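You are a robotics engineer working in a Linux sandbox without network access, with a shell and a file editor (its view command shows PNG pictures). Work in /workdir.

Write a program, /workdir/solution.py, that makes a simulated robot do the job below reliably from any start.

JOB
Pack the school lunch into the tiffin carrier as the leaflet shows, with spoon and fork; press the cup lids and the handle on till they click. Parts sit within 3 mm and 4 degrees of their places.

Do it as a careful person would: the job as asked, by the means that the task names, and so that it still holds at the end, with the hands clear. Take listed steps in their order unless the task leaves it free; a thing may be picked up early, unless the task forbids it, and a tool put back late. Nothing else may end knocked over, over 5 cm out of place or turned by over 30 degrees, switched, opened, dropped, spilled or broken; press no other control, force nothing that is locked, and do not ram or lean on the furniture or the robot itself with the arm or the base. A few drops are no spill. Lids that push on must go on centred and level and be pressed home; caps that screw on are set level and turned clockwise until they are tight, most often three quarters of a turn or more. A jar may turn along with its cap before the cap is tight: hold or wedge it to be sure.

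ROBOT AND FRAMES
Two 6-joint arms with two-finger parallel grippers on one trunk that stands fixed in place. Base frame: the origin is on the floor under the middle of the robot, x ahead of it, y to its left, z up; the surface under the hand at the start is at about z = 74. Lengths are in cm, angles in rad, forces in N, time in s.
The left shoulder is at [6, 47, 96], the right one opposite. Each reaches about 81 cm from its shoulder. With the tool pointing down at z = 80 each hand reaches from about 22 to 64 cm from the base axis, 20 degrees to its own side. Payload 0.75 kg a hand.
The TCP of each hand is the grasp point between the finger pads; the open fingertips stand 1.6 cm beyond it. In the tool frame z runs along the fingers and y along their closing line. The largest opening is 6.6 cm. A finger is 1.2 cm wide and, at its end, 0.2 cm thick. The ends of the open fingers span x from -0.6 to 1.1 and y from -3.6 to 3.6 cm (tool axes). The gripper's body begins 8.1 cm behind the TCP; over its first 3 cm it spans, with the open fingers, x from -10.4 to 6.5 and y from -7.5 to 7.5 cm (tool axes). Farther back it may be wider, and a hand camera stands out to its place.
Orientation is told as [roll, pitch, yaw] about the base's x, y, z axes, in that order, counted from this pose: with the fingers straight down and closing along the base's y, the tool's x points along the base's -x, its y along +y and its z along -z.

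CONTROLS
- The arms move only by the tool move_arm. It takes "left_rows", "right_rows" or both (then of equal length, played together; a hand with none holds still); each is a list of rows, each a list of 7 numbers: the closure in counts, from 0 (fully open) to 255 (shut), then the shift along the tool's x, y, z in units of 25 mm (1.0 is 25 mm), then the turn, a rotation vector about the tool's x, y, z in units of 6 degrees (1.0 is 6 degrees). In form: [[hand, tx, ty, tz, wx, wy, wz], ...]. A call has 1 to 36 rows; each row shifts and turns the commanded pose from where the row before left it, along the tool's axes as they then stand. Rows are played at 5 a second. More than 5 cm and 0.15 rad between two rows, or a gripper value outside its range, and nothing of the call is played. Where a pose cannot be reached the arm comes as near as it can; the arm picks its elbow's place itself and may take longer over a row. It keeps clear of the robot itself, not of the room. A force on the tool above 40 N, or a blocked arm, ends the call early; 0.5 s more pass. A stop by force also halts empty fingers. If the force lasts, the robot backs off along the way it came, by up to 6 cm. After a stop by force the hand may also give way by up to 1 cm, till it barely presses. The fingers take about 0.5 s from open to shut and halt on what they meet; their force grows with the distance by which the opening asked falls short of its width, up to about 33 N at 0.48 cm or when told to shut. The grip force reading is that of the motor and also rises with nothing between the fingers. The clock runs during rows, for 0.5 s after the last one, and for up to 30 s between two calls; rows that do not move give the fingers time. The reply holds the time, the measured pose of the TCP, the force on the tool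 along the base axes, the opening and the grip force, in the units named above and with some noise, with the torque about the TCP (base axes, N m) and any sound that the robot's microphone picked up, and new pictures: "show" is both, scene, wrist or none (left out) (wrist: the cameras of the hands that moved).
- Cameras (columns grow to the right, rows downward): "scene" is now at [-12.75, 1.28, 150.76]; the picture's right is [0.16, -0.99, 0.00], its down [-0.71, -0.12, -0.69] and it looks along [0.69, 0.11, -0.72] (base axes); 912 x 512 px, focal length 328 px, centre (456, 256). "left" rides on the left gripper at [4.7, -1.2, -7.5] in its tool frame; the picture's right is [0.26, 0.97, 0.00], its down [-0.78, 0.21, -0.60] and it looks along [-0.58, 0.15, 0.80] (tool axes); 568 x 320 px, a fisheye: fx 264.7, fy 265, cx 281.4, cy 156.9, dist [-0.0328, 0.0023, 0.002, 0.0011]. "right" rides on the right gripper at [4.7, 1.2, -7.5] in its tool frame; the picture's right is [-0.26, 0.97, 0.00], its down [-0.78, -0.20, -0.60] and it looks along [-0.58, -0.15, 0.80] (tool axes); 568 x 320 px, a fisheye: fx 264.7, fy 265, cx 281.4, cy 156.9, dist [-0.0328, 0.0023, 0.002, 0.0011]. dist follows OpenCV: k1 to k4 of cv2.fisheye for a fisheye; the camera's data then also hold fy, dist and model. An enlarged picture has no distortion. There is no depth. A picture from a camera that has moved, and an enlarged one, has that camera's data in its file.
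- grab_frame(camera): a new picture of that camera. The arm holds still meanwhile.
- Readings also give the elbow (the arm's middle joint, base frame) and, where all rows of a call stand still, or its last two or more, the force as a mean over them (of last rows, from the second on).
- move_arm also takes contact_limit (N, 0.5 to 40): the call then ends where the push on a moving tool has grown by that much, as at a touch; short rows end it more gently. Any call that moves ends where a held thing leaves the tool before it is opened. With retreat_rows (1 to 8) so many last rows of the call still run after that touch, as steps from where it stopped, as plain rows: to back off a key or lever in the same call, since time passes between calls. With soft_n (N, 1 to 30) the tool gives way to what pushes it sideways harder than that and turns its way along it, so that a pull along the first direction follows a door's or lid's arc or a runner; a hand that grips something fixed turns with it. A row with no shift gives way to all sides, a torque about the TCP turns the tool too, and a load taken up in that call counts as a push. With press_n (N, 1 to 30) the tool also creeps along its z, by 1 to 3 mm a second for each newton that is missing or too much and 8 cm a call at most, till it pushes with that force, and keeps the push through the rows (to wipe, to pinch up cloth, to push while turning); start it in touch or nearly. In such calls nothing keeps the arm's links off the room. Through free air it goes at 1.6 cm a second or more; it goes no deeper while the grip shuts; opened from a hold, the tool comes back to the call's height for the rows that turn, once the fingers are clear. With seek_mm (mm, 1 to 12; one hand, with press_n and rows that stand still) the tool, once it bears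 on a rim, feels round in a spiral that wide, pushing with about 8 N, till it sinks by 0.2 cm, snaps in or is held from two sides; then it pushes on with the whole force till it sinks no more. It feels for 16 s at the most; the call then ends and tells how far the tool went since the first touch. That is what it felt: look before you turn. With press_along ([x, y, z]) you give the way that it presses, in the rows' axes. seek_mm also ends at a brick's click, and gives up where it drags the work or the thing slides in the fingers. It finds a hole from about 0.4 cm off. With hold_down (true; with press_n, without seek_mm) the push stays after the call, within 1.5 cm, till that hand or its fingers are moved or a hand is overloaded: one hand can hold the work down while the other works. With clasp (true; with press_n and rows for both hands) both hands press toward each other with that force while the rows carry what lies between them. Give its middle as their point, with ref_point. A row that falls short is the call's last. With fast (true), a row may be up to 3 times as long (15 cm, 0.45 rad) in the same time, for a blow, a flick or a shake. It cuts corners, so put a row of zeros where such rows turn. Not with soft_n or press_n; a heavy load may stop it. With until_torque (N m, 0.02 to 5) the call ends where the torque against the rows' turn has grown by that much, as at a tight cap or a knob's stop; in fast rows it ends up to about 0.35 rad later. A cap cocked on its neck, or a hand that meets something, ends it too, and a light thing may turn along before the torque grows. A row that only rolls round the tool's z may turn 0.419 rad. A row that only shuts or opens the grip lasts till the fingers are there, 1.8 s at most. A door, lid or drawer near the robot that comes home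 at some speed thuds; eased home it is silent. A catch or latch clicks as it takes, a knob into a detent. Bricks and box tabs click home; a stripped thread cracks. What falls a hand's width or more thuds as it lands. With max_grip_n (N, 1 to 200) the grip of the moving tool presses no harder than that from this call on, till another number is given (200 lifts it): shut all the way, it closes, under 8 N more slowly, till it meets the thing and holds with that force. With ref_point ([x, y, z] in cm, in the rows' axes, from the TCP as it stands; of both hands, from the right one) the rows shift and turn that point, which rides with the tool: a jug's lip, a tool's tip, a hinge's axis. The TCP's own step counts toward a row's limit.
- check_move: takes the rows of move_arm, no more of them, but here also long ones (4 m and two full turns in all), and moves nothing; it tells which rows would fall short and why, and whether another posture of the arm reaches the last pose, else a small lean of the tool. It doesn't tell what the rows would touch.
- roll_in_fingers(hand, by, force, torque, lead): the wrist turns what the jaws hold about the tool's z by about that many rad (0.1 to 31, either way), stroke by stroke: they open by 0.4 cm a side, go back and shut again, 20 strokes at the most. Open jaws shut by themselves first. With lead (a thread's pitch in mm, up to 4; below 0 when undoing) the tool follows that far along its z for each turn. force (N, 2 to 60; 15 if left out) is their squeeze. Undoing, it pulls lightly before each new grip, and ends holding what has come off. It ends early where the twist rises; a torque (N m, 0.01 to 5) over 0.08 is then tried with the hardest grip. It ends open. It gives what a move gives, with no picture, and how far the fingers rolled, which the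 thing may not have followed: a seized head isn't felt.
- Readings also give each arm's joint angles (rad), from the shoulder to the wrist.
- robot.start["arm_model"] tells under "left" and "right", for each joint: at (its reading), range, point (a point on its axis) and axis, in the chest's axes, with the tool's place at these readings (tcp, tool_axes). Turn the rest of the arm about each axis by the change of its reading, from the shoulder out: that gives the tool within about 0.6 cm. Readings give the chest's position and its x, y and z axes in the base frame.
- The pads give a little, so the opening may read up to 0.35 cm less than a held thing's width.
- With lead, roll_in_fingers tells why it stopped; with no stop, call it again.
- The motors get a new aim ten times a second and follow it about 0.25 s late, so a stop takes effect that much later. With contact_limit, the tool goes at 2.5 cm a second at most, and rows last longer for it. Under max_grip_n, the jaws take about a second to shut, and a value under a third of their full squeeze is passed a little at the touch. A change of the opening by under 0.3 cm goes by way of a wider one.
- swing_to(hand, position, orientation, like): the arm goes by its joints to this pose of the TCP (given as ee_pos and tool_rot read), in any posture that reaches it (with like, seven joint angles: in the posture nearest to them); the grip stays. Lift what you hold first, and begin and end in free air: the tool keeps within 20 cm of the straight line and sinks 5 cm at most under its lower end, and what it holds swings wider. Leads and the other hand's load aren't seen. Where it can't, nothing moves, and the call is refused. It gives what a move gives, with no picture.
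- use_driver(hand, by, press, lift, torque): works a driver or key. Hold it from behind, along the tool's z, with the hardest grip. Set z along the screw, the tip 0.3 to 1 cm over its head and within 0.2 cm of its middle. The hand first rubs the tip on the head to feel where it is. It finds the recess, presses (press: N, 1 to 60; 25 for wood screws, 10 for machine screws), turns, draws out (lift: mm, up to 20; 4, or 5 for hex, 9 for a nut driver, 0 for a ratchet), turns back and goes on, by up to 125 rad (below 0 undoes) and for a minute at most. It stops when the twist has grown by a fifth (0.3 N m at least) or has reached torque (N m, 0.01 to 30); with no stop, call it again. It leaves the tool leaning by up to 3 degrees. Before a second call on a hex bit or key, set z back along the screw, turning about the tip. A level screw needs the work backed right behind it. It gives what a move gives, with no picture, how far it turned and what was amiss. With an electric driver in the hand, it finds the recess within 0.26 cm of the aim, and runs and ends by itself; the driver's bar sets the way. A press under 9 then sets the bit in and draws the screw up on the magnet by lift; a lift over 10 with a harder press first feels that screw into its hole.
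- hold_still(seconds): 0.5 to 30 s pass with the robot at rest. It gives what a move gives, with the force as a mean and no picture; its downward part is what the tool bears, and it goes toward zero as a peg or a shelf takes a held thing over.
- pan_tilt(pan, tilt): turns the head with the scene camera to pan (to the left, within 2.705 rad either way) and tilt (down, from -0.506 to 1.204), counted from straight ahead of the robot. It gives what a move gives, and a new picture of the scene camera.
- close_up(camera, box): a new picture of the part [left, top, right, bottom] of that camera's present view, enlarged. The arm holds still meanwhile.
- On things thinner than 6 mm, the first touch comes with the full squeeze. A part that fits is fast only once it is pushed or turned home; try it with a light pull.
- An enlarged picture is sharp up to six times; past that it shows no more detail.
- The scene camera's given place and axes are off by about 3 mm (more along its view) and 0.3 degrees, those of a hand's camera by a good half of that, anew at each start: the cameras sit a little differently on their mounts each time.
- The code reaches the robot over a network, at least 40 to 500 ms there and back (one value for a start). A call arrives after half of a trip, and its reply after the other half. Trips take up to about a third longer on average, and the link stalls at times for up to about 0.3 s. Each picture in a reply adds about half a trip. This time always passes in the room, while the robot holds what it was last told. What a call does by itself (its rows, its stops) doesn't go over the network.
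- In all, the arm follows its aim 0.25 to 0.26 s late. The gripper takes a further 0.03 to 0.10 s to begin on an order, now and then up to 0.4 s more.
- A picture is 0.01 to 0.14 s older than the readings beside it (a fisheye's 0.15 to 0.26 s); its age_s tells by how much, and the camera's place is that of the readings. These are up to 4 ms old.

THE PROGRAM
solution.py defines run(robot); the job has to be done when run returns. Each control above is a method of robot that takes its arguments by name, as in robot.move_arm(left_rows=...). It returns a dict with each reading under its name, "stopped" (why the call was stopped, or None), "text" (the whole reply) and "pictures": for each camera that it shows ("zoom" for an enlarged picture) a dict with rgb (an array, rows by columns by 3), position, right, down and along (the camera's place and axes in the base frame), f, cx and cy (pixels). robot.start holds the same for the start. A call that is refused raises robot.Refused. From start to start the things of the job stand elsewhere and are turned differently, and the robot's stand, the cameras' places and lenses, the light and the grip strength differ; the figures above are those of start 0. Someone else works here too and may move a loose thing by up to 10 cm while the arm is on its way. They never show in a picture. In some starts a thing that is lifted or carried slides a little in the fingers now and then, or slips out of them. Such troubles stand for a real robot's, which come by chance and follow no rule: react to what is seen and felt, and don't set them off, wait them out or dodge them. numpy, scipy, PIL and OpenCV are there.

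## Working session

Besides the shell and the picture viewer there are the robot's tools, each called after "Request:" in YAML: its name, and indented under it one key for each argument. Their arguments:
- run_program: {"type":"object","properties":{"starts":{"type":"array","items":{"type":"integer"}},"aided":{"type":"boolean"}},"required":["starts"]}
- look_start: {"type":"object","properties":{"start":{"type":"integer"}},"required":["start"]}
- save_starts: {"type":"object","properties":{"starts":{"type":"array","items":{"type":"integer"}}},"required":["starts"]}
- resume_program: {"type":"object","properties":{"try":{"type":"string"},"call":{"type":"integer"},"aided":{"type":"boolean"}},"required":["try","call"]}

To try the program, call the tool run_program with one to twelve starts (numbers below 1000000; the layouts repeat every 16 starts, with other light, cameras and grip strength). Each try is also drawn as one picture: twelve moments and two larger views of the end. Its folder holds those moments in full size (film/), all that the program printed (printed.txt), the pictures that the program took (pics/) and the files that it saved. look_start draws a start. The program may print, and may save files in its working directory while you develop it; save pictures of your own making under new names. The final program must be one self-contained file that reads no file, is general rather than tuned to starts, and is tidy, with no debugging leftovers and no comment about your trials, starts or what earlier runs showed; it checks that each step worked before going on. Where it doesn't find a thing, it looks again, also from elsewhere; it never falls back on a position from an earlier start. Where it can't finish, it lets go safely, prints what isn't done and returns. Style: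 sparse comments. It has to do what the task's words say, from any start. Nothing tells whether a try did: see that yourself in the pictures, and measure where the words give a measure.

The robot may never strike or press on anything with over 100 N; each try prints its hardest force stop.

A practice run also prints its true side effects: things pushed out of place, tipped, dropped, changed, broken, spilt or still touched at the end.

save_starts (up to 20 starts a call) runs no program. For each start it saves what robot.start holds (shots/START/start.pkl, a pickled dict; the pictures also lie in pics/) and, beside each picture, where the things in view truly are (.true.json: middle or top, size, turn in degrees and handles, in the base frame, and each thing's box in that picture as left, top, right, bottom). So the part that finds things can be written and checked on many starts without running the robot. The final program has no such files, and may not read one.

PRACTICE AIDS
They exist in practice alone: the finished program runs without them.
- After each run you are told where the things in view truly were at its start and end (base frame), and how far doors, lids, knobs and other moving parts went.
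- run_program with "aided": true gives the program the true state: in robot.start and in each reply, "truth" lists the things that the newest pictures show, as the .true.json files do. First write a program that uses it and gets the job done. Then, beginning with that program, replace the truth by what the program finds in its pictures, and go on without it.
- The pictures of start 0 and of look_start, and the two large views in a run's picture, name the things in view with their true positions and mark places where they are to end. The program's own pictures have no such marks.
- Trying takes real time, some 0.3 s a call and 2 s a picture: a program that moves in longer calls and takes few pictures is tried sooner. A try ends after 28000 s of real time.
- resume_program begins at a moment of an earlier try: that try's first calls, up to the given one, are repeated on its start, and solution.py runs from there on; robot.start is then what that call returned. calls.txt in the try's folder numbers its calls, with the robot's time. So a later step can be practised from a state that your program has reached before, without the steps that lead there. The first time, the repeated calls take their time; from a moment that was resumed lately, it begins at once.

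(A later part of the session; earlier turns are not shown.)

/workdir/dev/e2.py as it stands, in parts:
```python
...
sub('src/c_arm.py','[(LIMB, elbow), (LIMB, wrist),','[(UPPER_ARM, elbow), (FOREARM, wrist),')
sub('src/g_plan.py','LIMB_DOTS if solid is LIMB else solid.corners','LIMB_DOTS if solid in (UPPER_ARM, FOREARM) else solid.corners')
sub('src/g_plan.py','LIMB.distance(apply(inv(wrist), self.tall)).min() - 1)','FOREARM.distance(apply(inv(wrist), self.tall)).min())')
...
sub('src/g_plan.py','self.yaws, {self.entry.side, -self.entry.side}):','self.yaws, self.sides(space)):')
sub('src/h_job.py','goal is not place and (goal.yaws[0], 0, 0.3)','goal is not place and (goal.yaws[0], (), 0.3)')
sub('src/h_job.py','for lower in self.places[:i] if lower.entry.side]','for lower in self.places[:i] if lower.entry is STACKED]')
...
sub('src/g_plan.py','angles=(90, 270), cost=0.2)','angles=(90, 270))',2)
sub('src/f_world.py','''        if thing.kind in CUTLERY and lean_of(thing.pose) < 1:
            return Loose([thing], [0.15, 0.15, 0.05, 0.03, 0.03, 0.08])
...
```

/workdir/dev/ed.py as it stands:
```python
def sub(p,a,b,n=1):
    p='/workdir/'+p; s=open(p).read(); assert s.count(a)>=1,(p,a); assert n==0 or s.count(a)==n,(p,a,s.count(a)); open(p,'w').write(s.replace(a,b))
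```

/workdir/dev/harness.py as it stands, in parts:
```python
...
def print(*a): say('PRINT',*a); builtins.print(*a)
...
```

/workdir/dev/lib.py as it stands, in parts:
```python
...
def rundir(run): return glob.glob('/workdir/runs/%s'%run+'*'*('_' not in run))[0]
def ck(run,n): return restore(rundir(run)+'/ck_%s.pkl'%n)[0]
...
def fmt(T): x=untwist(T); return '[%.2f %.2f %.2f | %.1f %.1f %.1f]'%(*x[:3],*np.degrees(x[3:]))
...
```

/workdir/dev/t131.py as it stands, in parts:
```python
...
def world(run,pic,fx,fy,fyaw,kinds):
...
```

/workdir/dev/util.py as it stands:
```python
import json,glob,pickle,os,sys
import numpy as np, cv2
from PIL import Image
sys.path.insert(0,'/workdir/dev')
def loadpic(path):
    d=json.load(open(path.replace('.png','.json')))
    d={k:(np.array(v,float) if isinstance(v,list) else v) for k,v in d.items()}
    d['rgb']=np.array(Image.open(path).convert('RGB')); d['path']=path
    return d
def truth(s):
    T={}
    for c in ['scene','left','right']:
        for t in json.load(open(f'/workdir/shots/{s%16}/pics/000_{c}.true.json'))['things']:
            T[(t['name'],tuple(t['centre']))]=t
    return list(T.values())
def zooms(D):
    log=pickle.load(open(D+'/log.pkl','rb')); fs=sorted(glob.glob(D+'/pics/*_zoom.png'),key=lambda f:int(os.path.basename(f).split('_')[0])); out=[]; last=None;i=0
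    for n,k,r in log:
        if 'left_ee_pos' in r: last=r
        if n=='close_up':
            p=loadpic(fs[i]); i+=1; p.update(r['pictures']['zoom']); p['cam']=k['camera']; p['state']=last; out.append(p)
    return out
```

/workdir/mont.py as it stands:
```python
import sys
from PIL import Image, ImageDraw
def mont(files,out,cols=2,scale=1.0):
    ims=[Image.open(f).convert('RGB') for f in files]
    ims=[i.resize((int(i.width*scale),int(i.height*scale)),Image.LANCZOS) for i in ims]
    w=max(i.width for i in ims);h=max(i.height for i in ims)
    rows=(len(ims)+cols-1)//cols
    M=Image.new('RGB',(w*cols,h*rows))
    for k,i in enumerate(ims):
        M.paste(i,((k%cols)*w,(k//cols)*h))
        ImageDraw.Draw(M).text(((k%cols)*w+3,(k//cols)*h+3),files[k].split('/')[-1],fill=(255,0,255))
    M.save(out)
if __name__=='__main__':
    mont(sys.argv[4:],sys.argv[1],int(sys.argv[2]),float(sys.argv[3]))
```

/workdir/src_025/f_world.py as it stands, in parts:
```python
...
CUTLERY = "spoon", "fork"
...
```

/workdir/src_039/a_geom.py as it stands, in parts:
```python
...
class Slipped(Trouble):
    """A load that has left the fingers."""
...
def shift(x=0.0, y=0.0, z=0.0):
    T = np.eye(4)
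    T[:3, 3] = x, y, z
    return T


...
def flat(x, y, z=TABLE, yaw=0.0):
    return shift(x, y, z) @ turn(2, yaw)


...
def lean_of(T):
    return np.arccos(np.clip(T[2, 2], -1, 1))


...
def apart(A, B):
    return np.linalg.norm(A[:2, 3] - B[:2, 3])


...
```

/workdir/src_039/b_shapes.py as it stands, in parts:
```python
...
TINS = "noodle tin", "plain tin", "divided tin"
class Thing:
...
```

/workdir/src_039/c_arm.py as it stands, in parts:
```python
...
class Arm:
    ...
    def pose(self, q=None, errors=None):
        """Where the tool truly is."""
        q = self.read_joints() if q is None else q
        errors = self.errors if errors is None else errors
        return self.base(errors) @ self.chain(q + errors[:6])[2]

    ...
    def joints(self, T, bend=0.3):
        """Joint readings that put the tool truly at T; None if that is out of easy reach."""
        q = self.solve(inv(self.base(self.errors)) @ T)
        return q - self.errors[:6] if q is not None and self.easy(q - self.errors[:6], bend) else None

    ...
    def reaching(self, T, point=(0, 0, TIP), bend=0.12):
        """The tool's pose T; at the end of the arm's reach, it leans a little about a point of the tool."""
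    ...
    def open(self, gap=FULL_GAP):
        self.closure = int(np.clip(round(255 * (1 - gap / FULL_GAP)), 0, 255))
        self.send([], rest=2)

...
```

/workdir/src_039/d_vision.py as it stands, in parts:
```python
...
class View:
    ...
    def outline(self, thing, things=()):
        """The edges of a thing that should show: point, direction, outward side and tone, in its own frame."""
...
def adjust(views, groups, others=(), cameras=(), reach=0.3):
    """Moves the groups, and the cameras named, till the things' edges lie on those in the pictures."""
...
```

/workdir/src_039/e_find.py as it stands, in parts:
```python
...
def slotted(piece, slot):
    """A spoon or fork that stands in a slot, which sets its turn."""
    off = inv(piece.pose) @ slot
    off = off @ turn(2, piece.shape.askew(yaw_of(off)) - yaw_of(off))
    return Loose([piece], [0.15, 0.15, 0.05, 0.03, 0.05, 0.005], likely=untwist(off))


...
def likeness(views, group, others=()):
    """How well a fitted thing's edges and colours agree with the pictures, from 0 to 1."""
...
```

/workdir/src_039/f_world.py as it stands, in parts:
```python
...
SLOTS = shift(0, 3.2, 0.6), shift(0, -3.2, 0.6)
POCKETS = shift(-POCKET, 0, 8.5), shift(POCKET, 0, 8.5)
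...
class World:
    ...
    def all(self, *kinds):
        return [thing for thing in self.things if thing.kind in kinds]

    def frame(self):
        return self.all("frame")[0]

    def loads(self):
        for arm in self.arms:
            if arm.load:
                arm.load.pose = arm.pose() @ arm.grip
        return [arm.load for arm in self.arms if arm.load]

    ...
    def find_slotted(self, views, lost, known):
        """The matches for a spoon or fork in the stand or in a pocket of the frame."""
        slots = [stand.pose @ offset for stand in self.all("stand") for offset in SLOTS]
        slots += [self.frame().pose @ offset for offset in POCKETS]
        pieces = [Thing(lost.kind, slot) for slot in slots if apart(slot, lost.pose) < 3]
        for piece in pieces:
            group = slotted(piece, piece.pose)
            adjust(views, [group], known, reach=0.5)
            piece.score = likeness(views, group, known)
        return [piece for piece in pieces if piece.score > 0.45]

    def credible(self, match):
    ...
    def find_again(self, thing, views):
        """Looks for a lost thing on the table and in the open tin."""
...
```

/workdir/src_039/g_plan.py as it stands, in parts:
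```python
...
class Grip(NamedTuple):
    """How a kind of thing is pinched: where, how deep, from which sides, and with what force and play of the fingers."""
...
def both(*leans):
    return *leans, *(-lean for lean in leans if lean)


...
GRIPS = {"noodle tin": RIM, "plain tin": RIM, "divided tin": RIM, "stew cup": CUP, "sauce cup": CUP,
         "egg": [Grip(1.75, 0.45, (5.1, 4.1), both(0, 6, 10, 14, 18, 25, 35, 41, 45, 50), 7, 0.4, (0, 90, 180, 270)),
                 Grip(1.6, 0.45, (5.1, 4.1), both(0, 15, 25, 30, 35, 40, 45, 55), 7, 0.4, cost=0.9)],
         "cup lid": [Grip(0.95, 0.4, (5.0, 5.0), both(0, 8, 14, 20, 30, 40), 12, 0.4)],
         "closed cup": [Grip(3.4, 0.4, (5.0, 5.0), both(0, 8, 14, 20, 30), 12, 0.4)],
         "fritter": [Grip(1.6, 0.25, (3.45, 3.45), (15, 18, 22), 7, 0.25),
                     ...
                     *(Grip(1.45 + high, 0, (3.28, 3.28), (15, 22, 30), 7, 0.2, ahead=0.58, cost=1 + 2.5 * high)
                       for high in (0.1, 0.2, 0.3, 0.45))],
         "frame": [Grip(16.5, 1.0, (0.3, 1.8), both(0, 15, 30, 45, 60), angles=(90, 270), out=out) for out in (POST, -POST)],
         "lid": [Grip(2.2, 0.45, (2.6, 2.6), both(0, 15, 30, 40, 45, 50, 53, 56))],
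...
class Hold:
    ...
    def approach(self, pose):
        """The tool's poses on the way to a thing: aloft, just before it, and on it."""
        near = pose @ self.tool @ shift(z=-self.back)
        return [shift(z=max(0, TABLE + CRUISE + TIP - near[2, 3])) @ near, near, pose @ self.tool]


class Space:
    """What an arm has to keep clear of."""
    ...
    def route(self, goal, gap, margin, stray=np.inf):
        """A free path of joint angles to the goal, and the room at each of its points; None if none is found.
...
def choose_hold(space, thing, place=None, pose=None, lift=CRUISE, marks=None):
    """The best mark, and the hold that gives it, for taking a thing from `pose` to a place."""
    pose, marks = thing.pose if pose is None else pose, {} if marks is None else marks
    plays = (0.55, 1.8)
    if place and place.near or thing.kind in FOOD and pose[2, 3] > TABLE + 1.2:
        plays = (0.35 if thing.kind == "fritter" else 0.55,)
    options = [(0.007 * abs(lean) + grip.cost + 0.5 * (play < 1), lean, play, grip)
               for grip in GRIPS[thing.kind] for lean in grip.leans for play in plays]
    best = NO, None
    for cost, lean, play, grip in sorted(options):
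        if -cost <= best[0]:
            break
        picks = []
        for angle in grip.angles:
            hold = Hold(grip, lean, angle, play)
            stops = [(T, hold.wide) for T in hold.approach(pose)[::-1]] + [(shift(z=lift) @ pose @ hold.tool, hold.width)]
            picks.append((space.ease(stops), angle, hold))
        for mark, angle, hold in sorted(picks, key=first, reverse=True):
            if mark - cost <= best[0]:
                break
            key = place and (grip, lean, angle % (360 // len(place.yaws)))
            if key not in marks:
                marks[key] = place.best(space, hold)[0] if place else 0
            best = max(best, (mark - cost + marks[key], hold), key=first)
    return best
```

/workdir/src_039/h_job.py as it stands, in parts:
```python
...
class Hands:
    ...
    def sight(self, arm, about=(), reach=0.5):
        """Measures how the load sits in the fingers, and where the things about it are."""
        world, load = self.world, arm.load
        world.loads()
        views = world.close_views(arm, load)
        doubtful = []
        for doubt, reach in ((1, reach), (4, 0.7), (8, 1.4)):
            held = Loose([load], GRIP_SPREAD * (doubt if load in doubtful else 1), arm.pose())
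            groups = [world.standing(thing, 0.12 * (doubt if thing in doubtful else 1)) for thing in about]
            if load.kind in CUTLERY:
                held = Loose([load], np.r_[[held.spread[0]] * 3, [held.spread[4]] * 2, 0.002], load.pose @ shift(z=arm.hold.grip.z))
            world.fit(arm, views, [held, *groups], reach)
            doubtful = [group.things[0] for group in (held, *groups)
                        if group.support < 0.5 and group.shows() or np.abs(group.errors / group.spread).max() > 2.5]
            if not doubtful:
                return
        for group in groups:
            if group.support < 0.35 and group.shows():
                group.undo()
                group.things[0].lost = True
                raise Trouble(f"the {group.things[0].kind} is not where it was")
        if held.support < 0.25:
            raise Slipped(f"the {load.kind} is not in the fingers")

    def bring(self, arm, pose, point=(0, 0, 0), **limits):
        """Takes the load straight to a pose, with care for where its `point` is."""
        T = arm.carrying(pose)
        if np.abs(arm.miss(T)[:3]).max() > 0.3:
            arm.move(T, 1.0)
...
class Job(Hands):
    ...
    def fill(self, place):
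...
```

Request:
run_program:
  starts: [134,131,137,138,139,140,141]

```text
start 134: the program ran to its end; ended at 1056 s after 639 calls; force stops 0; side effects: none; picture: runs/039_start134/film.png
truly, at the start (base frame, cm): tiffin carrier frame middle [53.6, 23.1, 83.8], turned -88.0 degrees; noodle tin middle [60.4, 39.4, 76.8], turned 90.0 degrees; plain tin middle [52.9, 53.4, 76.8], turned 91.0 degrees; divided tin middle [57.9, 5.5, 76.8], turned 110.0 degrees; tiffin carrier lid middle [52.4, -9.0, 75.4], turned 90.0 degrees; boiled egg half middle [41.1, 10.1, 75.0], turned 167.0 degrees; boiled egg half middle [37.2, 38.0, 75.3], turned -179.0 degrees; sweet rice fritter middle [32.0, 25.1, 75.4], turned -6.0 degrees; sweet rice fritter middle [38.7, 44.6, 75.8], turned 49.0 degrees; sweet rice fritter middle [32.6, 60.4, 75.4], turned -36.0 degrees; sweet rice fritter middle [39.0, 51.7, 75.8], turned -73.0 degrees; stew cup middle [45.9, 2.7, 75.5], turned 66.0 degrees; sauce cup middle [33.4, -16.2, 75.5], turned -153.0 degrees; tiffin spoon middle [34.2, -8.2, 81.1], turned -90.0 degrees; tiffin fork middle [40.6, -8.2, 81.1], turned -90.0 degrees; carrier handle middle [39.6, 23.1, 76.4], turned -84.0 degrees
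truly, at the end (base frame, cm): tiffin carrier frame middle [53.6, 23.2, 83.8], turned -85.0 degrees; noodle tin middle [53.6, 23.1, 77.2], turned 174.0 degrees; plain tin middle [53.6, 23.2, 82.2], turned 21.0 degrees; divided tin middle [53.6, 23.2, 87.2], turned 94.0 degrees; tiffin carrier lid middle [53.6, 23.2, 90.8], turned 105.0 degrees; sweet rice fritter middle [51.1, 25.3, 86.6], turned -41.0 degrees; tiffin spoon middle [53.1, 31.0, 89.0], turned -85.0 degrees; tiffin fork middle [54.2, 15.6, 89.0], turned -85.0 degrees; carrier handle middle [53.6, 23.2, 94.7], turned -85.0 degrees; fine-holed die middle [34.4, -33.9, 76.3], turned 90.0 degrees; threaded spindle middle [34.4, -50.0, 79.6], turned 90.0 degrees; wide-holed die middle [34.4, -42.1, 76.3], turned 90.0 degrees; star die middle [34.4, -25.7, 76.3], turned 90.0 degrees; wooden die board middle [34.4, -37.5, 75.8], turned -90.0 degrees; brass thumb nut middle [42.4, -31.5, 74.7], turned 90.0 degrees; rice dough roll middle [45.9, -22.0, 77.1], turned 90.0 degrees
Trying again: something has been moved.
Trying again: the left arm was stopped: stopped in row 5 (left hand): the held thing left the tool; the commanded pose is now the measured one.
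The lunch is packed.

start 131: the program ran to its end; ended at 983 s after 691 calls; force stops 0; side effects: none; picture: runs/039_start131/film.png
truly, at the start (base frame, cm): tiffin carrier frame middle [52.9, 22.5, 83.8], turned -90.0 degrees; noodle tin middle [59.5, 38.7, 76.8], turned 89.0 degrees; plain tin middle [56.0, 53.4, 76.8], turned 98.0 degrees; divided tin middle [59.1, 5.7, 76.8], turned 106.0 degrees; tiffin carrier lid middle [59.4, -11.0, 75.4], turned 88.0 degrees; boiled egg half middle [30.5, 30.1, 75.0], turned -145.0 degrees; boiled egg half middle [47.3, 34.8, 75.0], turned -93.0 degrees; sweet rice fritter middle [28.8, 44.6, 75.4], turned 18.0 degrees; sweet rice fritter middle [32.6, 38.1, 75.9], turned 105.0 degrees; sweet rice fritter middle [37.8, 48.5, 75.8], turned -54.0 degrees; sweet rice fritter middle [32.5, 60.0, 75.4], turned -30.0 degrees; stew cup middle [32.7, 2.2, 75.5], turned -165.0 degrees; sauce cup middle [44.4, 5.8, 75.5], turned 37.0 degrees; tiffin spoon middle [34.7, -8.1, 81.1], turned -89.0 degrees; tiffin fork middle [41.1, -8.0, 81.1], turned -89.0 degrees; carrier handle middle [40.6, 23.1, 76.4], turned 85.0 degrees
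truly, at the end (base frame, cm): tiffin carrier frame middle [52.8, 22.5, 83.8], turned -89.0 degrees; noodle tin middle [52.8, 22.5, 77.2], turned 21.0 degrees; plain tin middle [52.9, 22.6, 82.2], turned 8.0 degrees; divided tin middle [52.8, 22.6, 87.2], turned 92.0 degrees; tiffin carrier lid middle [52.8, 22.5, 90.8], turned 160.0 degrees; boiled egg half middle [50.5, 22.5, 78.1], turned -89.0 degrees; tiffin spoon middle [52.7, 30.2, 89.0], turned -88.0 degrees; tiffin fork middle [52.8, 14.9, 89.0], turned -90.0 degrees; carrier handle middle [52.8, 22.5, 94.7], turned -88.0 degrees; threaded spindle middle [34.4, -50.0, 79.6], turned 90.0 degrees; fine-holed die middle [34.4, -33.9, 76.3], turned 90.0 degrees; wide-holed die middle [34.4, -42.1, 76.3], turned 90.0 degrees; wooden die board middle [34.4, -37.5, 75.8], turned -90.0 degrees; star die middle [34.4, -25.7, 76.3], turned 90.0 degrees; brass thumb nut middle [42.4, -31.5, 74.7], turned 90.0 degrees; rice dough roll middle [45.9, -22.0, 77.1], turned 90.0 degrees
The lunch is packed.

start 137: the program ran to its end; ended at 923 s after 656 calls; force stops 0; side effects: none; picture: runs/039_start137/film.png
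truly, at the start (base frame, cm): tiffin carrier frame middle [55.7, 23.4, 83.8], turned -89.0 degrees; noodle tin middle [57.2, 39.5, 76.8], turned 91.0 degrees; plain tin middle [53.0, 55.5, 76.8], turned 89.0 degrees; divided tin middle [58.3, 5.9, 76.8], turned 108.0 degrees; tiffin carrier lid middle [60.4, -9.7, 75.4], turned 91.0 degrees; boiled egg half middle [32.2, 58.9, 75.0], turned -87.0 degrees; boiled egg half middle [40.9, 38.4, 75.3], turned -90.0 degrees; sweet rice fritter middle [32.3, 29.7, 75.4], turned -78.0 degrees; sweet rice fritter middle [34.6, 43.4, 75.8], turned -18.0 degrees; sweet rice fritter middle [40.9, 51.6, 75.8], turned -130.0 degrees; sweet rice fritter middle [65.7, 52.9, 75.4], turned -105.0 degrees; stew cup middle [39.1, 7.9, 75.5], turned -9.0 degrees; sauce cup middle [35.6, -15.0, 75.5], turned -68.0 degrees; tiffin spoon middle [34.3, -6.4, 81.1], turned -102.0 degrees; tiffin fork middle [40.6, -7.8, 81.1], turned -102.0 degrees; carrier handle middle [41.9, 19.7, 76.4], turned 86.0 degrees
truly, at the end (base frame, cm): tiffin carrier frame middle [55.7, 23.4, 83.8], turned -89.0 degrees; noodle tin middle [55.8, 23.3, 77.2], turned 173.0 degrees; plain tin middle [55.8, 23.3, 82.2], turned 10.0 degrees; divided tin middle [55.8, 23.4, 87.2], turned 90.0 degrees; tiffin carrier lid middle [55.8, 23.4, 90.8], turned 133.0 degrees; tiffin spoon middle [55.8, 31.0, 89.0], turned -88.0 degrees; tiffin fork middle [56.0, 15.6, 89.0], turned -90.0 degrees; carrier handle middle [55.7, 23.4, 94.7], turned -89.0 degrees; teal cup lid middle [56.1, 20.6, 83.0], turned -42.0 degrees; fine-holed die middle [34.4, -33.9, 76.3], turned 90.0 degrees; threaded spindle middle [34.4, -50.0, 79.6], turned 90.0 degrees; wide-holed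 die middle [34.4, -42.1, 76.3], turned 90.0 degrees; star die middle [34.4, -25.7, 76.3], turned 90.0 degrees; wooden die board middle [34.4, -37.5, 75.8], turned -90.0 degrees; brass thumb nut middle [42.4, -31.5, 74.7], turned 90.0 degrees; rice dough roll middle [45.9, -22.0, 77.1], turned 90.0 degrees
Trying again: something has been moved.
The lunch is packed.

start 138: the program ran to its end; ended at 1283 s after 693 calls; force stops 0; side effects: none; picture: runs/039_start138/film.png
truly, at the start (base frame, cm): tiffin carrier frame middle [53.5, 23.1, 83.8], turned -91.0 degrees; noodle tin middle [57.9, 40.2, 76.8], turned 87.0 degrees; plain tin middle [53.8, 55.8, 76.8], turned 112.0 degrees; divided tin middle [56.7, 6.2, 76.8], turned 101.0 degrees; tiffin carrier lid middle [54.4, -9.9, 75.4], turned 92.0 degrees; boiled egg half middle [31.5, 62.1, 75.0], turned 62.0 degrees; boiled egg half middle [39.1, 59.7, 75.0], turned 174.0 degrees; sweet rice fritter middle [28.4, 44.9, 75.4], turned 92.0 degrees; sweet rice fritter middle [40.4, 32.6, 75.6], turned 9.0 degrees; sweet rice fritter middle [42.4, 26.6, 75.4], turned -11.0 degrees; sweet rice fritter middle [32.7, 28.8, 75.4], turned 70.0 degrees; stew cup middle [30.2, 20.9, 75.5], turned -18.0 degrees; sauce cup middle [36.8, -15.6, 75.5], turned 128.0 degrees; tiffin spoon middle [34.4, -6.0, 81.1], turned -91.0 degrees; tiffin fork middle [40.8, -6.2, 81.1], turned -91.0 degrees; carrier handle middle [42.0, 14.3, 76.4], turned -114.0 degrees
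truly, at the end (base frame, cm): tiffin carrier frame middle [53.6, 23.1, 83.8], turned -91.0 degrees; noodle tin middle [53.5, 23.1, 77.2], turned 165.0 degrees; plain tin middle [53.6, 23.1, 82.2], turned 32.0 degrees; divided tin middle [53.6, 23.1, 87.2], turned 88.0 degrees; tiffin carrier lid middle [53.6, 23.2, 90.8], turned 160.0 degrees; stew cup middle [53.7, 25.7, 81.7], turned -30.0 degrees; tiffin spoon middle [53.8, 30.5, 89.0], turned 89.0 degrees; tiffin fork middle [53.5, 15.4, 89.0], turned -92.0 degrees; carrier handle middle [53.6, 23.1, 94.7], turned 89.0 degrees; teal cup lid middle [53.4, 20.4, 83.0], turned -151.0 degrees; fine-holed die middle [34.4, -33.9, 76.3], turned 90.0 degrees; threaded spindle middle [34.4, -50.0, 79.6], turned 90.0 degrees; wide-holed die middle [34.4, -42.1, 76.3], turned 90.0 degrees; star die middle [34.4, -25.7, 76.3], turned 90.0 degrees; wooden die board middle [34.4, -37.5, 75.8], turned -90.0 degrees; brass thumb nut middle [42.4, -31.5, 74.7], turned 90.0 degrees
Trying again: the egg is not between the fingers.
Trying again: something has been moved.
The lunch is packed.

start 139: the program ran to its end; ended at 1066 s after 732 calls; force stops 0; side effects: none; picture: runs/039_start139/film.png
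truly, at the start (base frame, cm): tiffin carrier frame middle [57.5, 23.2, 83.8], turned -92.0 degrees; noodle tin middle [62.2, 40.3, 76.8], turned 90.0 degrees; plain tin middle [61.4, 55.1, 76.8], turned 99.0 degrees; divided tin middle [62.7, 5.8, 76.8], turned 106.0 degrees; tiffin carrier lid middle [63.3, -11.4, 75.4], turned 94.0 degrees; boiled egg half middle [37.3, 16.8, 75.0], turned -161.0 degrees; boiled egg half middle [70.5, 21.0, 75.0], turned -76.0 degrees; sweet rice fritter middle [41.8, 44.2, 75.8], turned -158.0 degrees; sweet rice fritter middle [45.8, 36.0, 75.9], turned -96.0 degrees; sweet rice fritter middle [46.4, 61.5, 75.4], turned -128.0 degrees; sweet rice fritter middle [52.1, 37.7, 75.4], turned -31.0 degrees; stew cup middle [36.8, 28.7, 75.5], turned 113.0 degrees; sauce cup middle [39.9, -14.4, 75.5], turned 29.0 degrees; tiffin spoon middle [37.3, -6.7, 81.1], turned -95.0 degrees; tiffin fork middle [43.7, -7.3, 81.1], turned -95.0 degrees; carrier handle middle [44.2, 19.7, 76.4], turned 90.0 degrees
truly, at the end (base frame, cm): tiffin carrier frame middle [57.7, 23.2, 83.8], turned -92.0 degrees; noodle tin middle [57.7, 23.2, 77.2], turned 91.0 degrees; plain tin middle [57.8, 23.1, 82.2], turned 18.0 degrees; divided tin middle [57.8, 23.1, 87.2], turned 88.0 degrees; tiffin carrier lid middle [57.8, 23.2, 90.8], turned 111.0 degrees; stew cup middle [58.0, 25.7, 81.7], turned 172.0 degrees; tiffin spoon middle [58.0, 30.7, 89.0], turned -92.0 degrees; tiffin fork middle [57.5, 15.5, 89.0], turned -92.0 degrees; carrier handle middle [57.7, 23.2, 94.7], turned -92.0 degrees; fine-holed die middle [39.4, -33.9, 76.3], turned 90.0 degrees; threaded spindle middle [39.4, -50.0, 79.6], turned 90.0 degrees; wide-holed die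 middle [39.4, -42.1, 76.3], turned 90.0 degrees; star die middle [39.4, -25.7, 76.3], turned 90.0 degrees; wooden die board middle [39.4, -37.5, 75.8], turned -90.0 degrees; brass thumb nut middle [47.4, -31.5, 74.7], turned 90.0 degrees; rice dough roll middle [50.9, -22.0, 77.1], turned 90.0 degrees
Trying again: something has been moved.
Trying again: the left arm was stopped: stopped in row 8 (left hand): the held thing left the tool; the commanded pose is now the measured one.
Trying again: the left arm was stopped: stopped in row 14 (left hand): the held thing left the tool; the commanded pose is now the measured one.
Trying again: the right arm was stopped: stopped in row 8 (right hand): the held thing left the tool; the commanded pose is now the measured one.
The lunch is packed.

start 140: the program ran to its end; ended at 673 s after 424 calls; force stops 0; side effects: none; picture: runs/039_start140/film.png
truly, at the start (base frame, cm): tiffin carrier frame middle [52.9, 22.5, 83.8], turned -90.0 degrees; noodle tin middle [59.0, 39.6, 76.8], turned 85.0 degrees; plain tin middle [58.0, 55.5, 76.8], turned 92.0 degrees; divided tin middle [57.9, 5.5, 76.8], turned 110.0 degrees; tiffin carrier lid middle [57.7, -10.9, 75.4], turned 91.0 degrees; boiled egg half middle [34.9, 40.9, 75.3], turned -105.0 degrees; boiled egg half middle [40.9, 38.4, 75.3], turned -90.0 degrees; sweet rice fritter middle [39.1, 59.9, 75.4], turned 160.0 degrees; sweet rice fritter middle [31.1, 22.7, 75.4], turned 43.0 degrees; sweet rice fritter middle [31.6, 29.4, 75.4], turned 177.0 degrees; sweet rice fritter middle [36.6, 51.0, 75.8], turned 154.0 degrees; stew cup middle [41.0, 9.2, 75.5], turned -133.0 degrees; sauce cup middle [40.0, -0.8, 75.5], turned 59.0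 degrees; tiffin spoon middle [33.8, -11.4, 81.1], turned -69.0 degrees; tiffin fork middle [39.8, -9.1, 81.1], turned -69.0 degrees; carrier handle middle [40.8, 21.9, 76.4], turned -81.0 degrees
truly, at the end (base frame, cm): tiffin carrier frame middle [54.0, 22.3, 83.8], turned -105.0 degrees; noodle tin middle [54.1, 22.3, 77.2], turned 148.0 degrees; plain tin middle [54.1, 22.3, 82.2], turned 0.0 degrees; divided tin middle [54.1, 22.2, 87.2], turned 75.0 degrees; tiffin carrier lid middle [57.7, -10.9, 75.4], turned 91.0 degrees; sweet rice fritter middle [39.1, 59.9, 75.4], turned 160.0 degrees; sweet rice fritter middle [53.1, 13.9, 75.4], turned 72.0 degrees; sweet rice fritter middle [55.6, 19.6, 86.6], turned -25.0 degrees; sweet rice fritter middle [36.6, 51.0, 75.8], turned 154.0 degrees; tiffin spoon middle [33.8, -11.4, 81.1], turned -69.0 degrees; tiffin fork middle [39.8, -9.1, 81.1], turned -69.0 degrees; carrier handle middle [40.8, 21.9, 76.4], turned -81.0 degrees; fine-holed die middle [34.4, -33.9, 76.3], turned 90.0 degrees; threaded spindle middle [34.4, -50.0, 79.6], turned 90.0 degrees; wide-holed die middle [34.4, -42.1, 76.3], turned 90.0 degrees; star die middle [34.4, -25.7, 76.3], turned 90.0 degrees
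Trying again: something has been moved.
Trying again: the left arm was stopped: stopped in row 15 (left hand): the held thing left the tool; the commanded pose is now the measured one.
Trying again: the fritter seems to be out of reach.
Trying again: the fritter seems to be out of reach.
Stopping: I can't find: fritter.
Not packed: fritter, fritter, fritter, lid, handle, spoon, fork.

start 141: the program ran to its end; ended at 1480 s after 807 calls; force stops 0; side effects: none; picture: runs/039_start141/film.png
truly, at the start (base frame, cm): tiffin carrier frame middle [52.2, 22.0, 83.8], turned 1.0 degrees; noodle tin middle [58.4, 37.2, 76.8], turned 110.0 degrees; plain tin middle [55.4, 54.1, 76.8], turned 93.0 degrees; divided tin middle [59.7, 6.3, 76.8], turned 115.0 degrees; tiffin carrier lid middle [59.8, -10.8, 75.4], turned 84.0 degrees; boiled egg half middle [36.6, 60.5, 75.0], turned 47.0 degrees; boiled egg half middle [39.0, 45.4, 75.3], turned -180.0 degrees; sweet rice fritter middle [29.2, 59.6, 75.4], turned -48.0 degrees; sweet rice fritter middle [28.7, 45.8, 75.4], turned 88.0 degrees; sweet rice fritter middle [32.8, 52.0, 75.8], turned -94.0 degrees; sweet rice fritter middle [34.1, 38.0, 75.8], turned -138.0 degrees; stew cup middle [29.4, 23.9, 75.5], turned 93.0 degrees; sauce cup middle [46.2, 11.2, 75.5], turned 89.0 degrees; tiffin spoon middle [35.7, -5.2, 81.1], turned -107.0 degrees; tiffin fork middle [41.8, -7.2, 81.1], turned -107.0 degrees; carrier handle middle [36.5, 24.3, 76.4], turned -81.0 degrees
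truly, at the end (base frame, cm): tiffin carrier frame middle [55.4, 17.0, 83.8], turned -6.0 degrees; noodle tin middle [55.5, 17.0, 77.2], turned 95.0 degrees; plain tin middle [55.5, 17.0, 82.2], turned 50.0 degrees; divided tin middle [55.5, 17.1, 87.2], turned 174.0 degrees; tiffin carrier lid middle [55.5, 17.2, 90.8], turned 127.0 degrees; tiffin spoon middle [47.7, 17.6, 89.0], turned 174.0 degrees; tiffin fork middle [46.1, 47.2, 75.2], turned 93.0 degrees; carrier handle middle [55.4, 17.0, 94.7], turned -6.0 degrees; fine-holed die middle [34.4, -33.9, 76.3], turned 90.0 degrees; threaded spindle middle [34.4, -50.0, 79.6], turned 90.0 degrees; wide-holed die middle [34.4, -42.1, 76.3], turned 90.0 degrees; star die middle [34.4, -25.7, 76.3], turned 90.0 degrees; wooden die board middle [34.4, -37.5, 75.8], turned -90.0 degrees; brass thumb nut middle [42.4, -31.5, 74.7], turned 90.0 degrees; rice dough roll middle [45.9, -22.0, 77.1], turned 90.0 degrees; three-legged press stand middle [53.9, -37.5, 78.7], turned -90.0 degrees
Trying again: the fork has slid in the fingers.
Trying again: the fork is not in the fingers.
Trying again: the fork is not where it was.
Trying again: something has been moved.
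Trying again: the fork is not where it was.
Trying again: the fork is not where it was.
Trying again: the fork is not where it was.
Trying again: the fork is not where it was.
Trying again: the fork seems to be out of reach.
Trying again: the fork seems to be out of reach.
Stopping: the fork does not get to its place.
Not packed: fork.
```

```bash
cd /workdir; P=runs/039_start141/pics; ls $P | grep png | sort -n | tail -112 | tr '\n' ' '; echo; grep -n swing runs/039_start141/calls.txt; P=runs/039_start140/pics; ls $P | grep png | sort -n | tail -32 | tr '\n' ' '; grep swing runs/039_start140/calls.txt
```

```text
608_left.png 609_zoom.png 617_left.png 618_zoom.png 626_left.png 627_zoom.png 632_left.png 633_zoom.png 635_left.png 636_zoom.png 642_left.png 643_zoom.png 646_left.png 647_zoom.png 653_left.png 654_zoom.png 664_left.png 665_zoom.png 671_left.png 672_zoom.png 676_left.png 677_zoom.png 678_zoom.png 680_zoom.png 681_zoom.png 683_left.png 686_left.png 688_left.png 690_left.png 692_left.png 694_left.png 696_left.png 699_right.png 701_right.png 706_left.png 707_zoom.png 709_left.png 710_zoom.png 713_zoom.png 715_zoom.png 716_zoom.png 718_left.png 720_left.png 722_left.png 724_left.png 727_left.png 729_left.png 731_left.png 734_right.png 736_right.png 740_right.png 741_zoom.png 746_left.png 747_zoom.png 749_left.png 750_zoom.png 753_zoom.png 755_zoom.png 756_zoom.png 758_left.png 760_left.png 762_left.png 764_left.png 766_left.png 768_left.png 771_left.png 774_right.png 776_right.png 780_left.png 781_zoom.png 783_left.png 784_zoom.png 787_zoom.png 789_zoom.png 790_zoom.png 792_left.png 795_left.png 797_left.png 799_left.png 801_left.png 805_right.png 806_zoom.png 808_right.png 809_zoom.png 813_zoom.png 814_zoom.png 815_zoom.png 817_left.png 819_left.png 822_left.png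 824_left.png 826_left.png 830_left.png 831_zoom.png 833_left.png 834_zoom.png 837_zoom.png 839_zoom.png 840_zoom.png 842_left.png 844_left.png 846_left.png 849_left.png 851_left.png 853_zoom.png 854_zoom.png 855_zoom.png 857_left.png 859_left.png 861_left.png 863_left.png 865_left.png 
1:1 2.3 s swing_to
2:2 3.7 s swing_to
395_zoom.png 400_left.png 401_zoom.png 403_left.png 404_zoom.png 408_left.png 409_zoom.png 413_left.png 414_zoom.png 417_left.png 418_zoom.png 420_left.png 421_zoom.png 429_left.png 430_zoom.png 433_zoom.png 435_zoom.png 436_zoom.png 437_zoom.png 438_zoom.png 442_left.png 444_left.png 446_left.png 448_left.png 450_left.png 452_left.png 455_left.png 457_left.png 460_right.png 462_right.png 464_right.png 466_right.png 1 2.0 s swing_to
2 3.4 s swing_to
391 573.4 s swing_to
```

View /workdir/runs/039_start141/film.png

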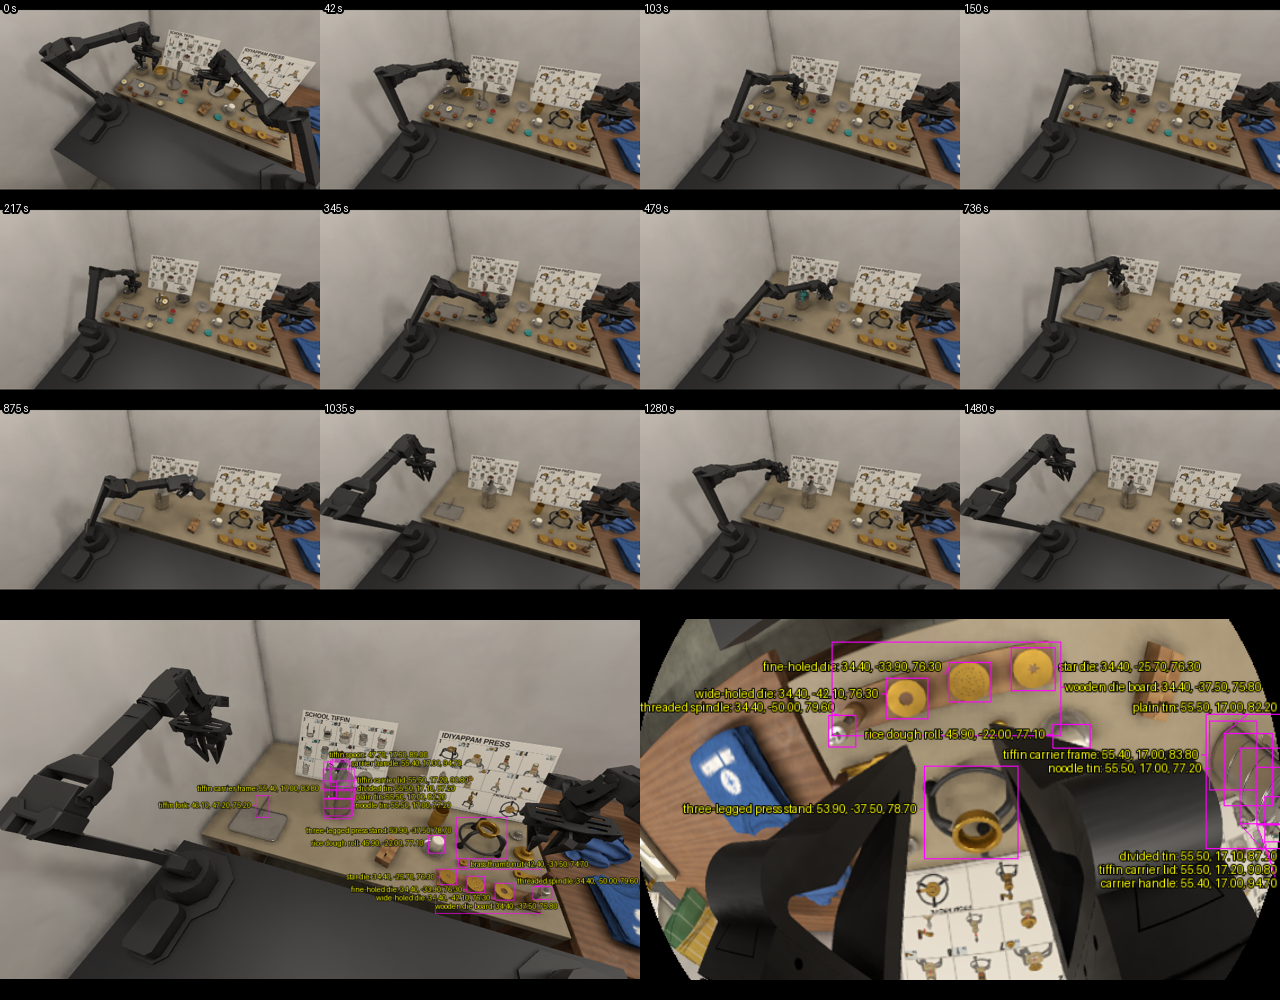

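```bash
cd /workdir; P=runs/039_start141/pics; Q=runs/039_start140/pics; python3 mont.py /tmp/m1.png 4 0.55 $P/654_zoom.png $P/665_zoom.png $P/672_zoom.png $P/677_zoom.png $P/653_left.png $P/664_left.png $P/671_left.png $P/676_left.png $P/678_zoom.png $P/680_zoom.png $P/683_left.png $P/686_left.png $Q/430_zoom.png $Q/433_zoom.png $Q/435_zoom.png $Q/438_zoom.png
```

```text
(no output)
```

View /tmp/m1.png

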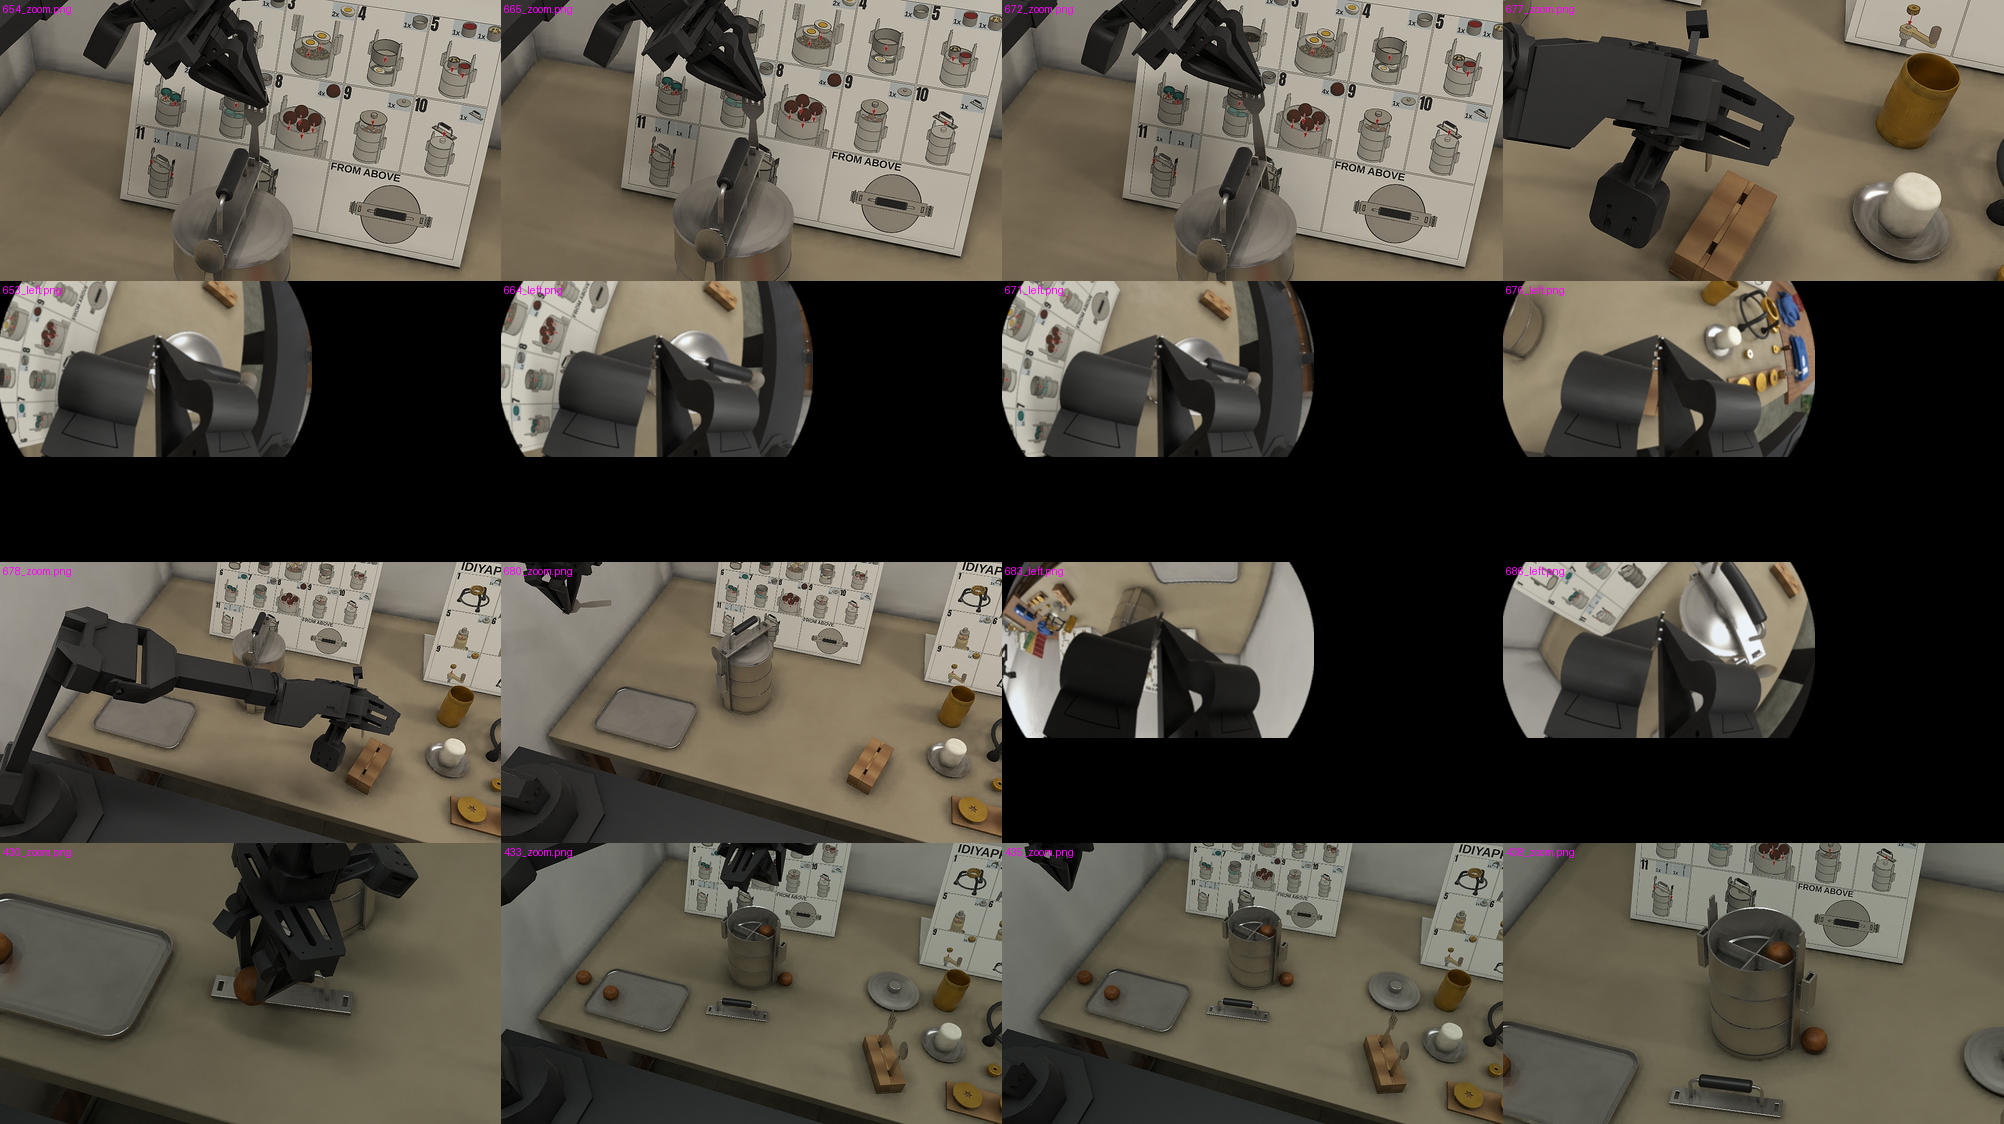

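```bash
cd /workdir/dev; cat > t135.py <<'E'
from lib import *
run='036_start121'; n=min(int(f.split('_')[-1][:-4]) for f in glob.glob(rundir(run)+'/ck_*')); 
*L,cl=pickle.load(open('/tmp/w134.pkl','rb'))
J=ck(run,n); W=J.world; W.dead_ends=[]; W.clutter=cl
F=Thing('frame',flat(54,22.3,yaw=np.radians(-105))); W.things=[F]+[Thing(k,F.pose@shift(z=z)) for k,z in zip(TINS,(.4,5.4,10.4))]+[Thing('handle',flat(40.8,21.9,yaw=np.radians(-81)))]
base=list(W.things); G0=GRIPS['fritter']
X={'now':G0,'steep':[Grip(1.6,0.25,(3.45,3.45),both(45,54,58),7,.25)],
 'shallow':[Grip(1.7,0.0,(3.45,3.45),both(30,40,50,56),7,.25)],
 'roll':[Grip(1.55,0.2,(3.35,3.35),both(0,20,35,50),7,.25,roll=r) for r in both(.3,.55)]}
def arms_for(t,G):
    GRIPS['fritter']=G; o=''
    for a in J.arms:
        m,h=choose_hold(Space(W,a,[t]),t); o+=' %s:%s'%(a.side[0],'  -  ' if h is None else '%5.2f'%m)
    return o
spots=[(53.1,13.9)]+[(54+7.8*np.cos(a),22.3+7.8*np.sin(a)) for a in np.radians([-150,-120,-75,-50,-25,0,30])]
for x,y in spots:
    t=Thing('fritter',flat(x,y)); W.things=base+[t]; t0=time.time()
    print('%.1f %.1f'%(x,y),' | '.join(k+arms_for(t,G) for k,G in X.items()),'%.1fs'%(time.time()-t0),flush=True)
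E
time python3 t135.py
```

```text
53.1 13.9 now l:  -   r:  -   | steep l:  -   r:  -   | shallow l:  -   r:  -   | roll l:-0.85 r:  -   2.8s
47.2 18.4 now l:-1.81 r:  -   | steep l:-1.18 r:  -   | shallow l:-0.65 r:  -   | roll l:-0.52 r:  -   2.6s
50.1 15.5 now l:-1.35 r:  -   | steep l:-0.76 r:  -   | shallow l:-0.62 r:  -   | roll l:-0.62 r:  -   2.1s
56.0 14.8 now l:  -   r:  -   | steep l:  -   r:  -   | shallow l:  -   r:  -   | roll l:  -   r:  -   2.6s
59.0 16.3 now l:  -   r:  -   | steep l:  -   r:  -   | shallow l:  -   r:  -   | roll l:  -   r:  -   2.5s
61.1 19.0 now l:  -   r:  -   | steep l:  -   r:  -   | shallow l:  -   r:  -   | roll l:  -   r:  -   2.4s
61.8 22.3 now l:  -   r:  -   | steep l:  -   r:  -   | shallow l:  -   r:  -   | roll l:  -   r:  -   2.5s
60.8 26.2 now l:  -   r:  -   | steep l:  -   r:  -   | shallow l:  -   r:  -   | roll l:  -   r:  -   2.8s
real	0m20.819s
user	0m20.755s
sys	0m0.152s
```

```bash
cd /workdir/dev; cat > /tmp/e1.py <<'E'
from ed import sub
sub('src/g_plan.py','''                       for high in (0.1, 0.2, 0.3, 0.45))],
''','''                       for high in (0.1, 0.2, 0.3, 0.45)),
                     # Close beside the carrier, the hand has to lean away from it.
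                     *(Grip(1.55, 0.25, (3.35, 3.35), both(0, 20, 35, 45, 52), 7, 0.25, roll=roll, cost=2.5 + abs(roll))
                       for roll in both(0.25, 0.4, 0.55))],
''')
sub('src/g_plan.py','''               for grip in GRIPS[thing.kind] for lean in grip.leans for play in plays]
''','''               for grip in GRIPS[thing.kind] for lean in grip.leans for play in plays if play > 0.5 or not grip.roll]
''')
sub('src/h_job.py','''        world, load = self.world, arm.load
        world.loads()
''','''        world, load, grip = self.world, arm.load, arm.grip
        world.loads()
''')
sub('src/h_job.py','''        if held.support < 0.25:
            raise Slipped(f"the {load.kind} is not in the fingers")
''','''        if held.support < 0.25:
            arm.grip = grip
            world.loads()
            hidden = load.kind in CUTLERY and len(views[1].outline(load, world.things)) < 45
            if not hidden:
                raise Slipped(f"the {load.kind} is not in the fingers")
''')
sub('src/f_world.py','''        slots = [stand.pose @ offset for stand in self.all("stand") for offset in SLOTS]
        slots += [self.frame().pose @ offset for offset in POCKETS]
        pieces = [Thing(lost.kind, slot) for slot in slots if apart(slot, lost.pose) < 3]
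''','''        slots = [stand.pose @ offset for stand in self.all("stand") for offset in SLOTS]
        slots += [pocket for pocket in self.frame().pose @ POCKETS if apart(pocket, lost.pose) < 3]
        others = [piece for piece in self.all(*CUTLERY) if piece is not lost]
        pieces = [Thing(lost.kind, slot) for slot in slots if all(apart(slot, other.pose) > 2 for other in others)]
''')
sub('src/f_world.py','''        return [piece for piece in pieces if piece.score > 0.45]
''','''        return [piece for piece in pieces if piece.score > (0.45 if apart(piece.pose, lost.pose) < 3 else 0.6)]
''')
E
PYTHONPATH=. python3 /tmp/e1.py
cat > t136.py <<'E'
from lib import *
run='036_start121'; n=min(int(f.split('_')[-1][:-4]) for f in glob.glob(rundir(run)+'/ck_*')); 
*L,cl=pickle.load(open('/tmp/w134.pkl','rb'))
class Stop(Exception): pass
J=ck(run,n); W=J.world; W.dead_ends=[]; W.clutter=cl
F=Thing('frame',flat(54,22.3,yaw=np.radians(-105))); W.things=[F]+[Thing(k,F.pose@shift(z=z)) for k,z in zip(TINS,(.4,5.4,10.4))]+[Thing('handle',flat(40.8,21.9,yaw=np.radians(-81))),Thing('fritter',flat(53.1,13.9)),Thing('tray',flat(37,45,yaw=1.57))]
for p in J.places:
    p.frame=F
    if p.kind in TINS: p.thing=W.all(p.kind)[0]; p.filled=p.thing.packed=True
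place=[p for p in J.places if p.kind=='fritter'][0]
def take(arm,thing,hold,*a):
    print('take',sys._getframe(1).f_code.co_name,arm.side,thing.kind,np.degrees(np.pi-lean_of(hold.tool)),hold.wide,hold.grip.roll)
    S=Space(W,arm); print('route',bool(S.route(arm.joints(arm.reaching(hold.approach(thing.pose)[0]),.12),arm.gap,.6))); raise Stop
J.take=take; J.park=lambda a:None
t=time.time()
try: J.fill(place)
except Stop: pass
print(time.time()-t)
E
time python3 t136.py
cat > t137.py <<'E'
from t131 import *
W,v=world('038_start131',648,52.8,22.4,-91,TINS+('lid','handle','spoon','fork'))
f=W.all('fork')[0]; f.lost=True; f.packed=False; known=[t for t in W.things if t is not f]
print([(fmt(p.pose),p.score) for p in W.find_slotted([v],f,known)])
for s in SLOTS:
  for k in CUTLERY:
    piece=Thing(k,W.all('stand')[0].pose@s); g=slotted(piece,piece.pose); adjust([v],[g],known,reach=.5); print(k,likeness([v],g,known))
print(W.find_again(f,[v]),fmt(f.pose))
E
python3 t137.py
```

```text
take relay left fritter 30.058525657854133 5.15 0.4
route True
15.477211475372314
frame [52.40 23.10 74.00 | 0.0 -0.0 -91.4] 0.6274509803921569 ['frame', 'noodle tin', 'divided tin', 'plain tin', 'lid', 'stand', 'spoon', 'fork', 'handle', 'tray']
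[('[34.49 -7.46 74.60 | -4.2 4.2 91.3]', np.float64(0.6521739130434783)), ('[52.21 15.51 82.50 | 0.9 1.0 -91.3]', np.float64(0.5714285714285714))]
spoon 0.37356321839080464
fork 0.6521739130434783
spoon 0.0
fork 0.0
True [34.49 -7.46 74.60 | -4.2 -4.2 -88.6]
real	0m15.910s
user	0m15.900s
sys	0m0.172s
```

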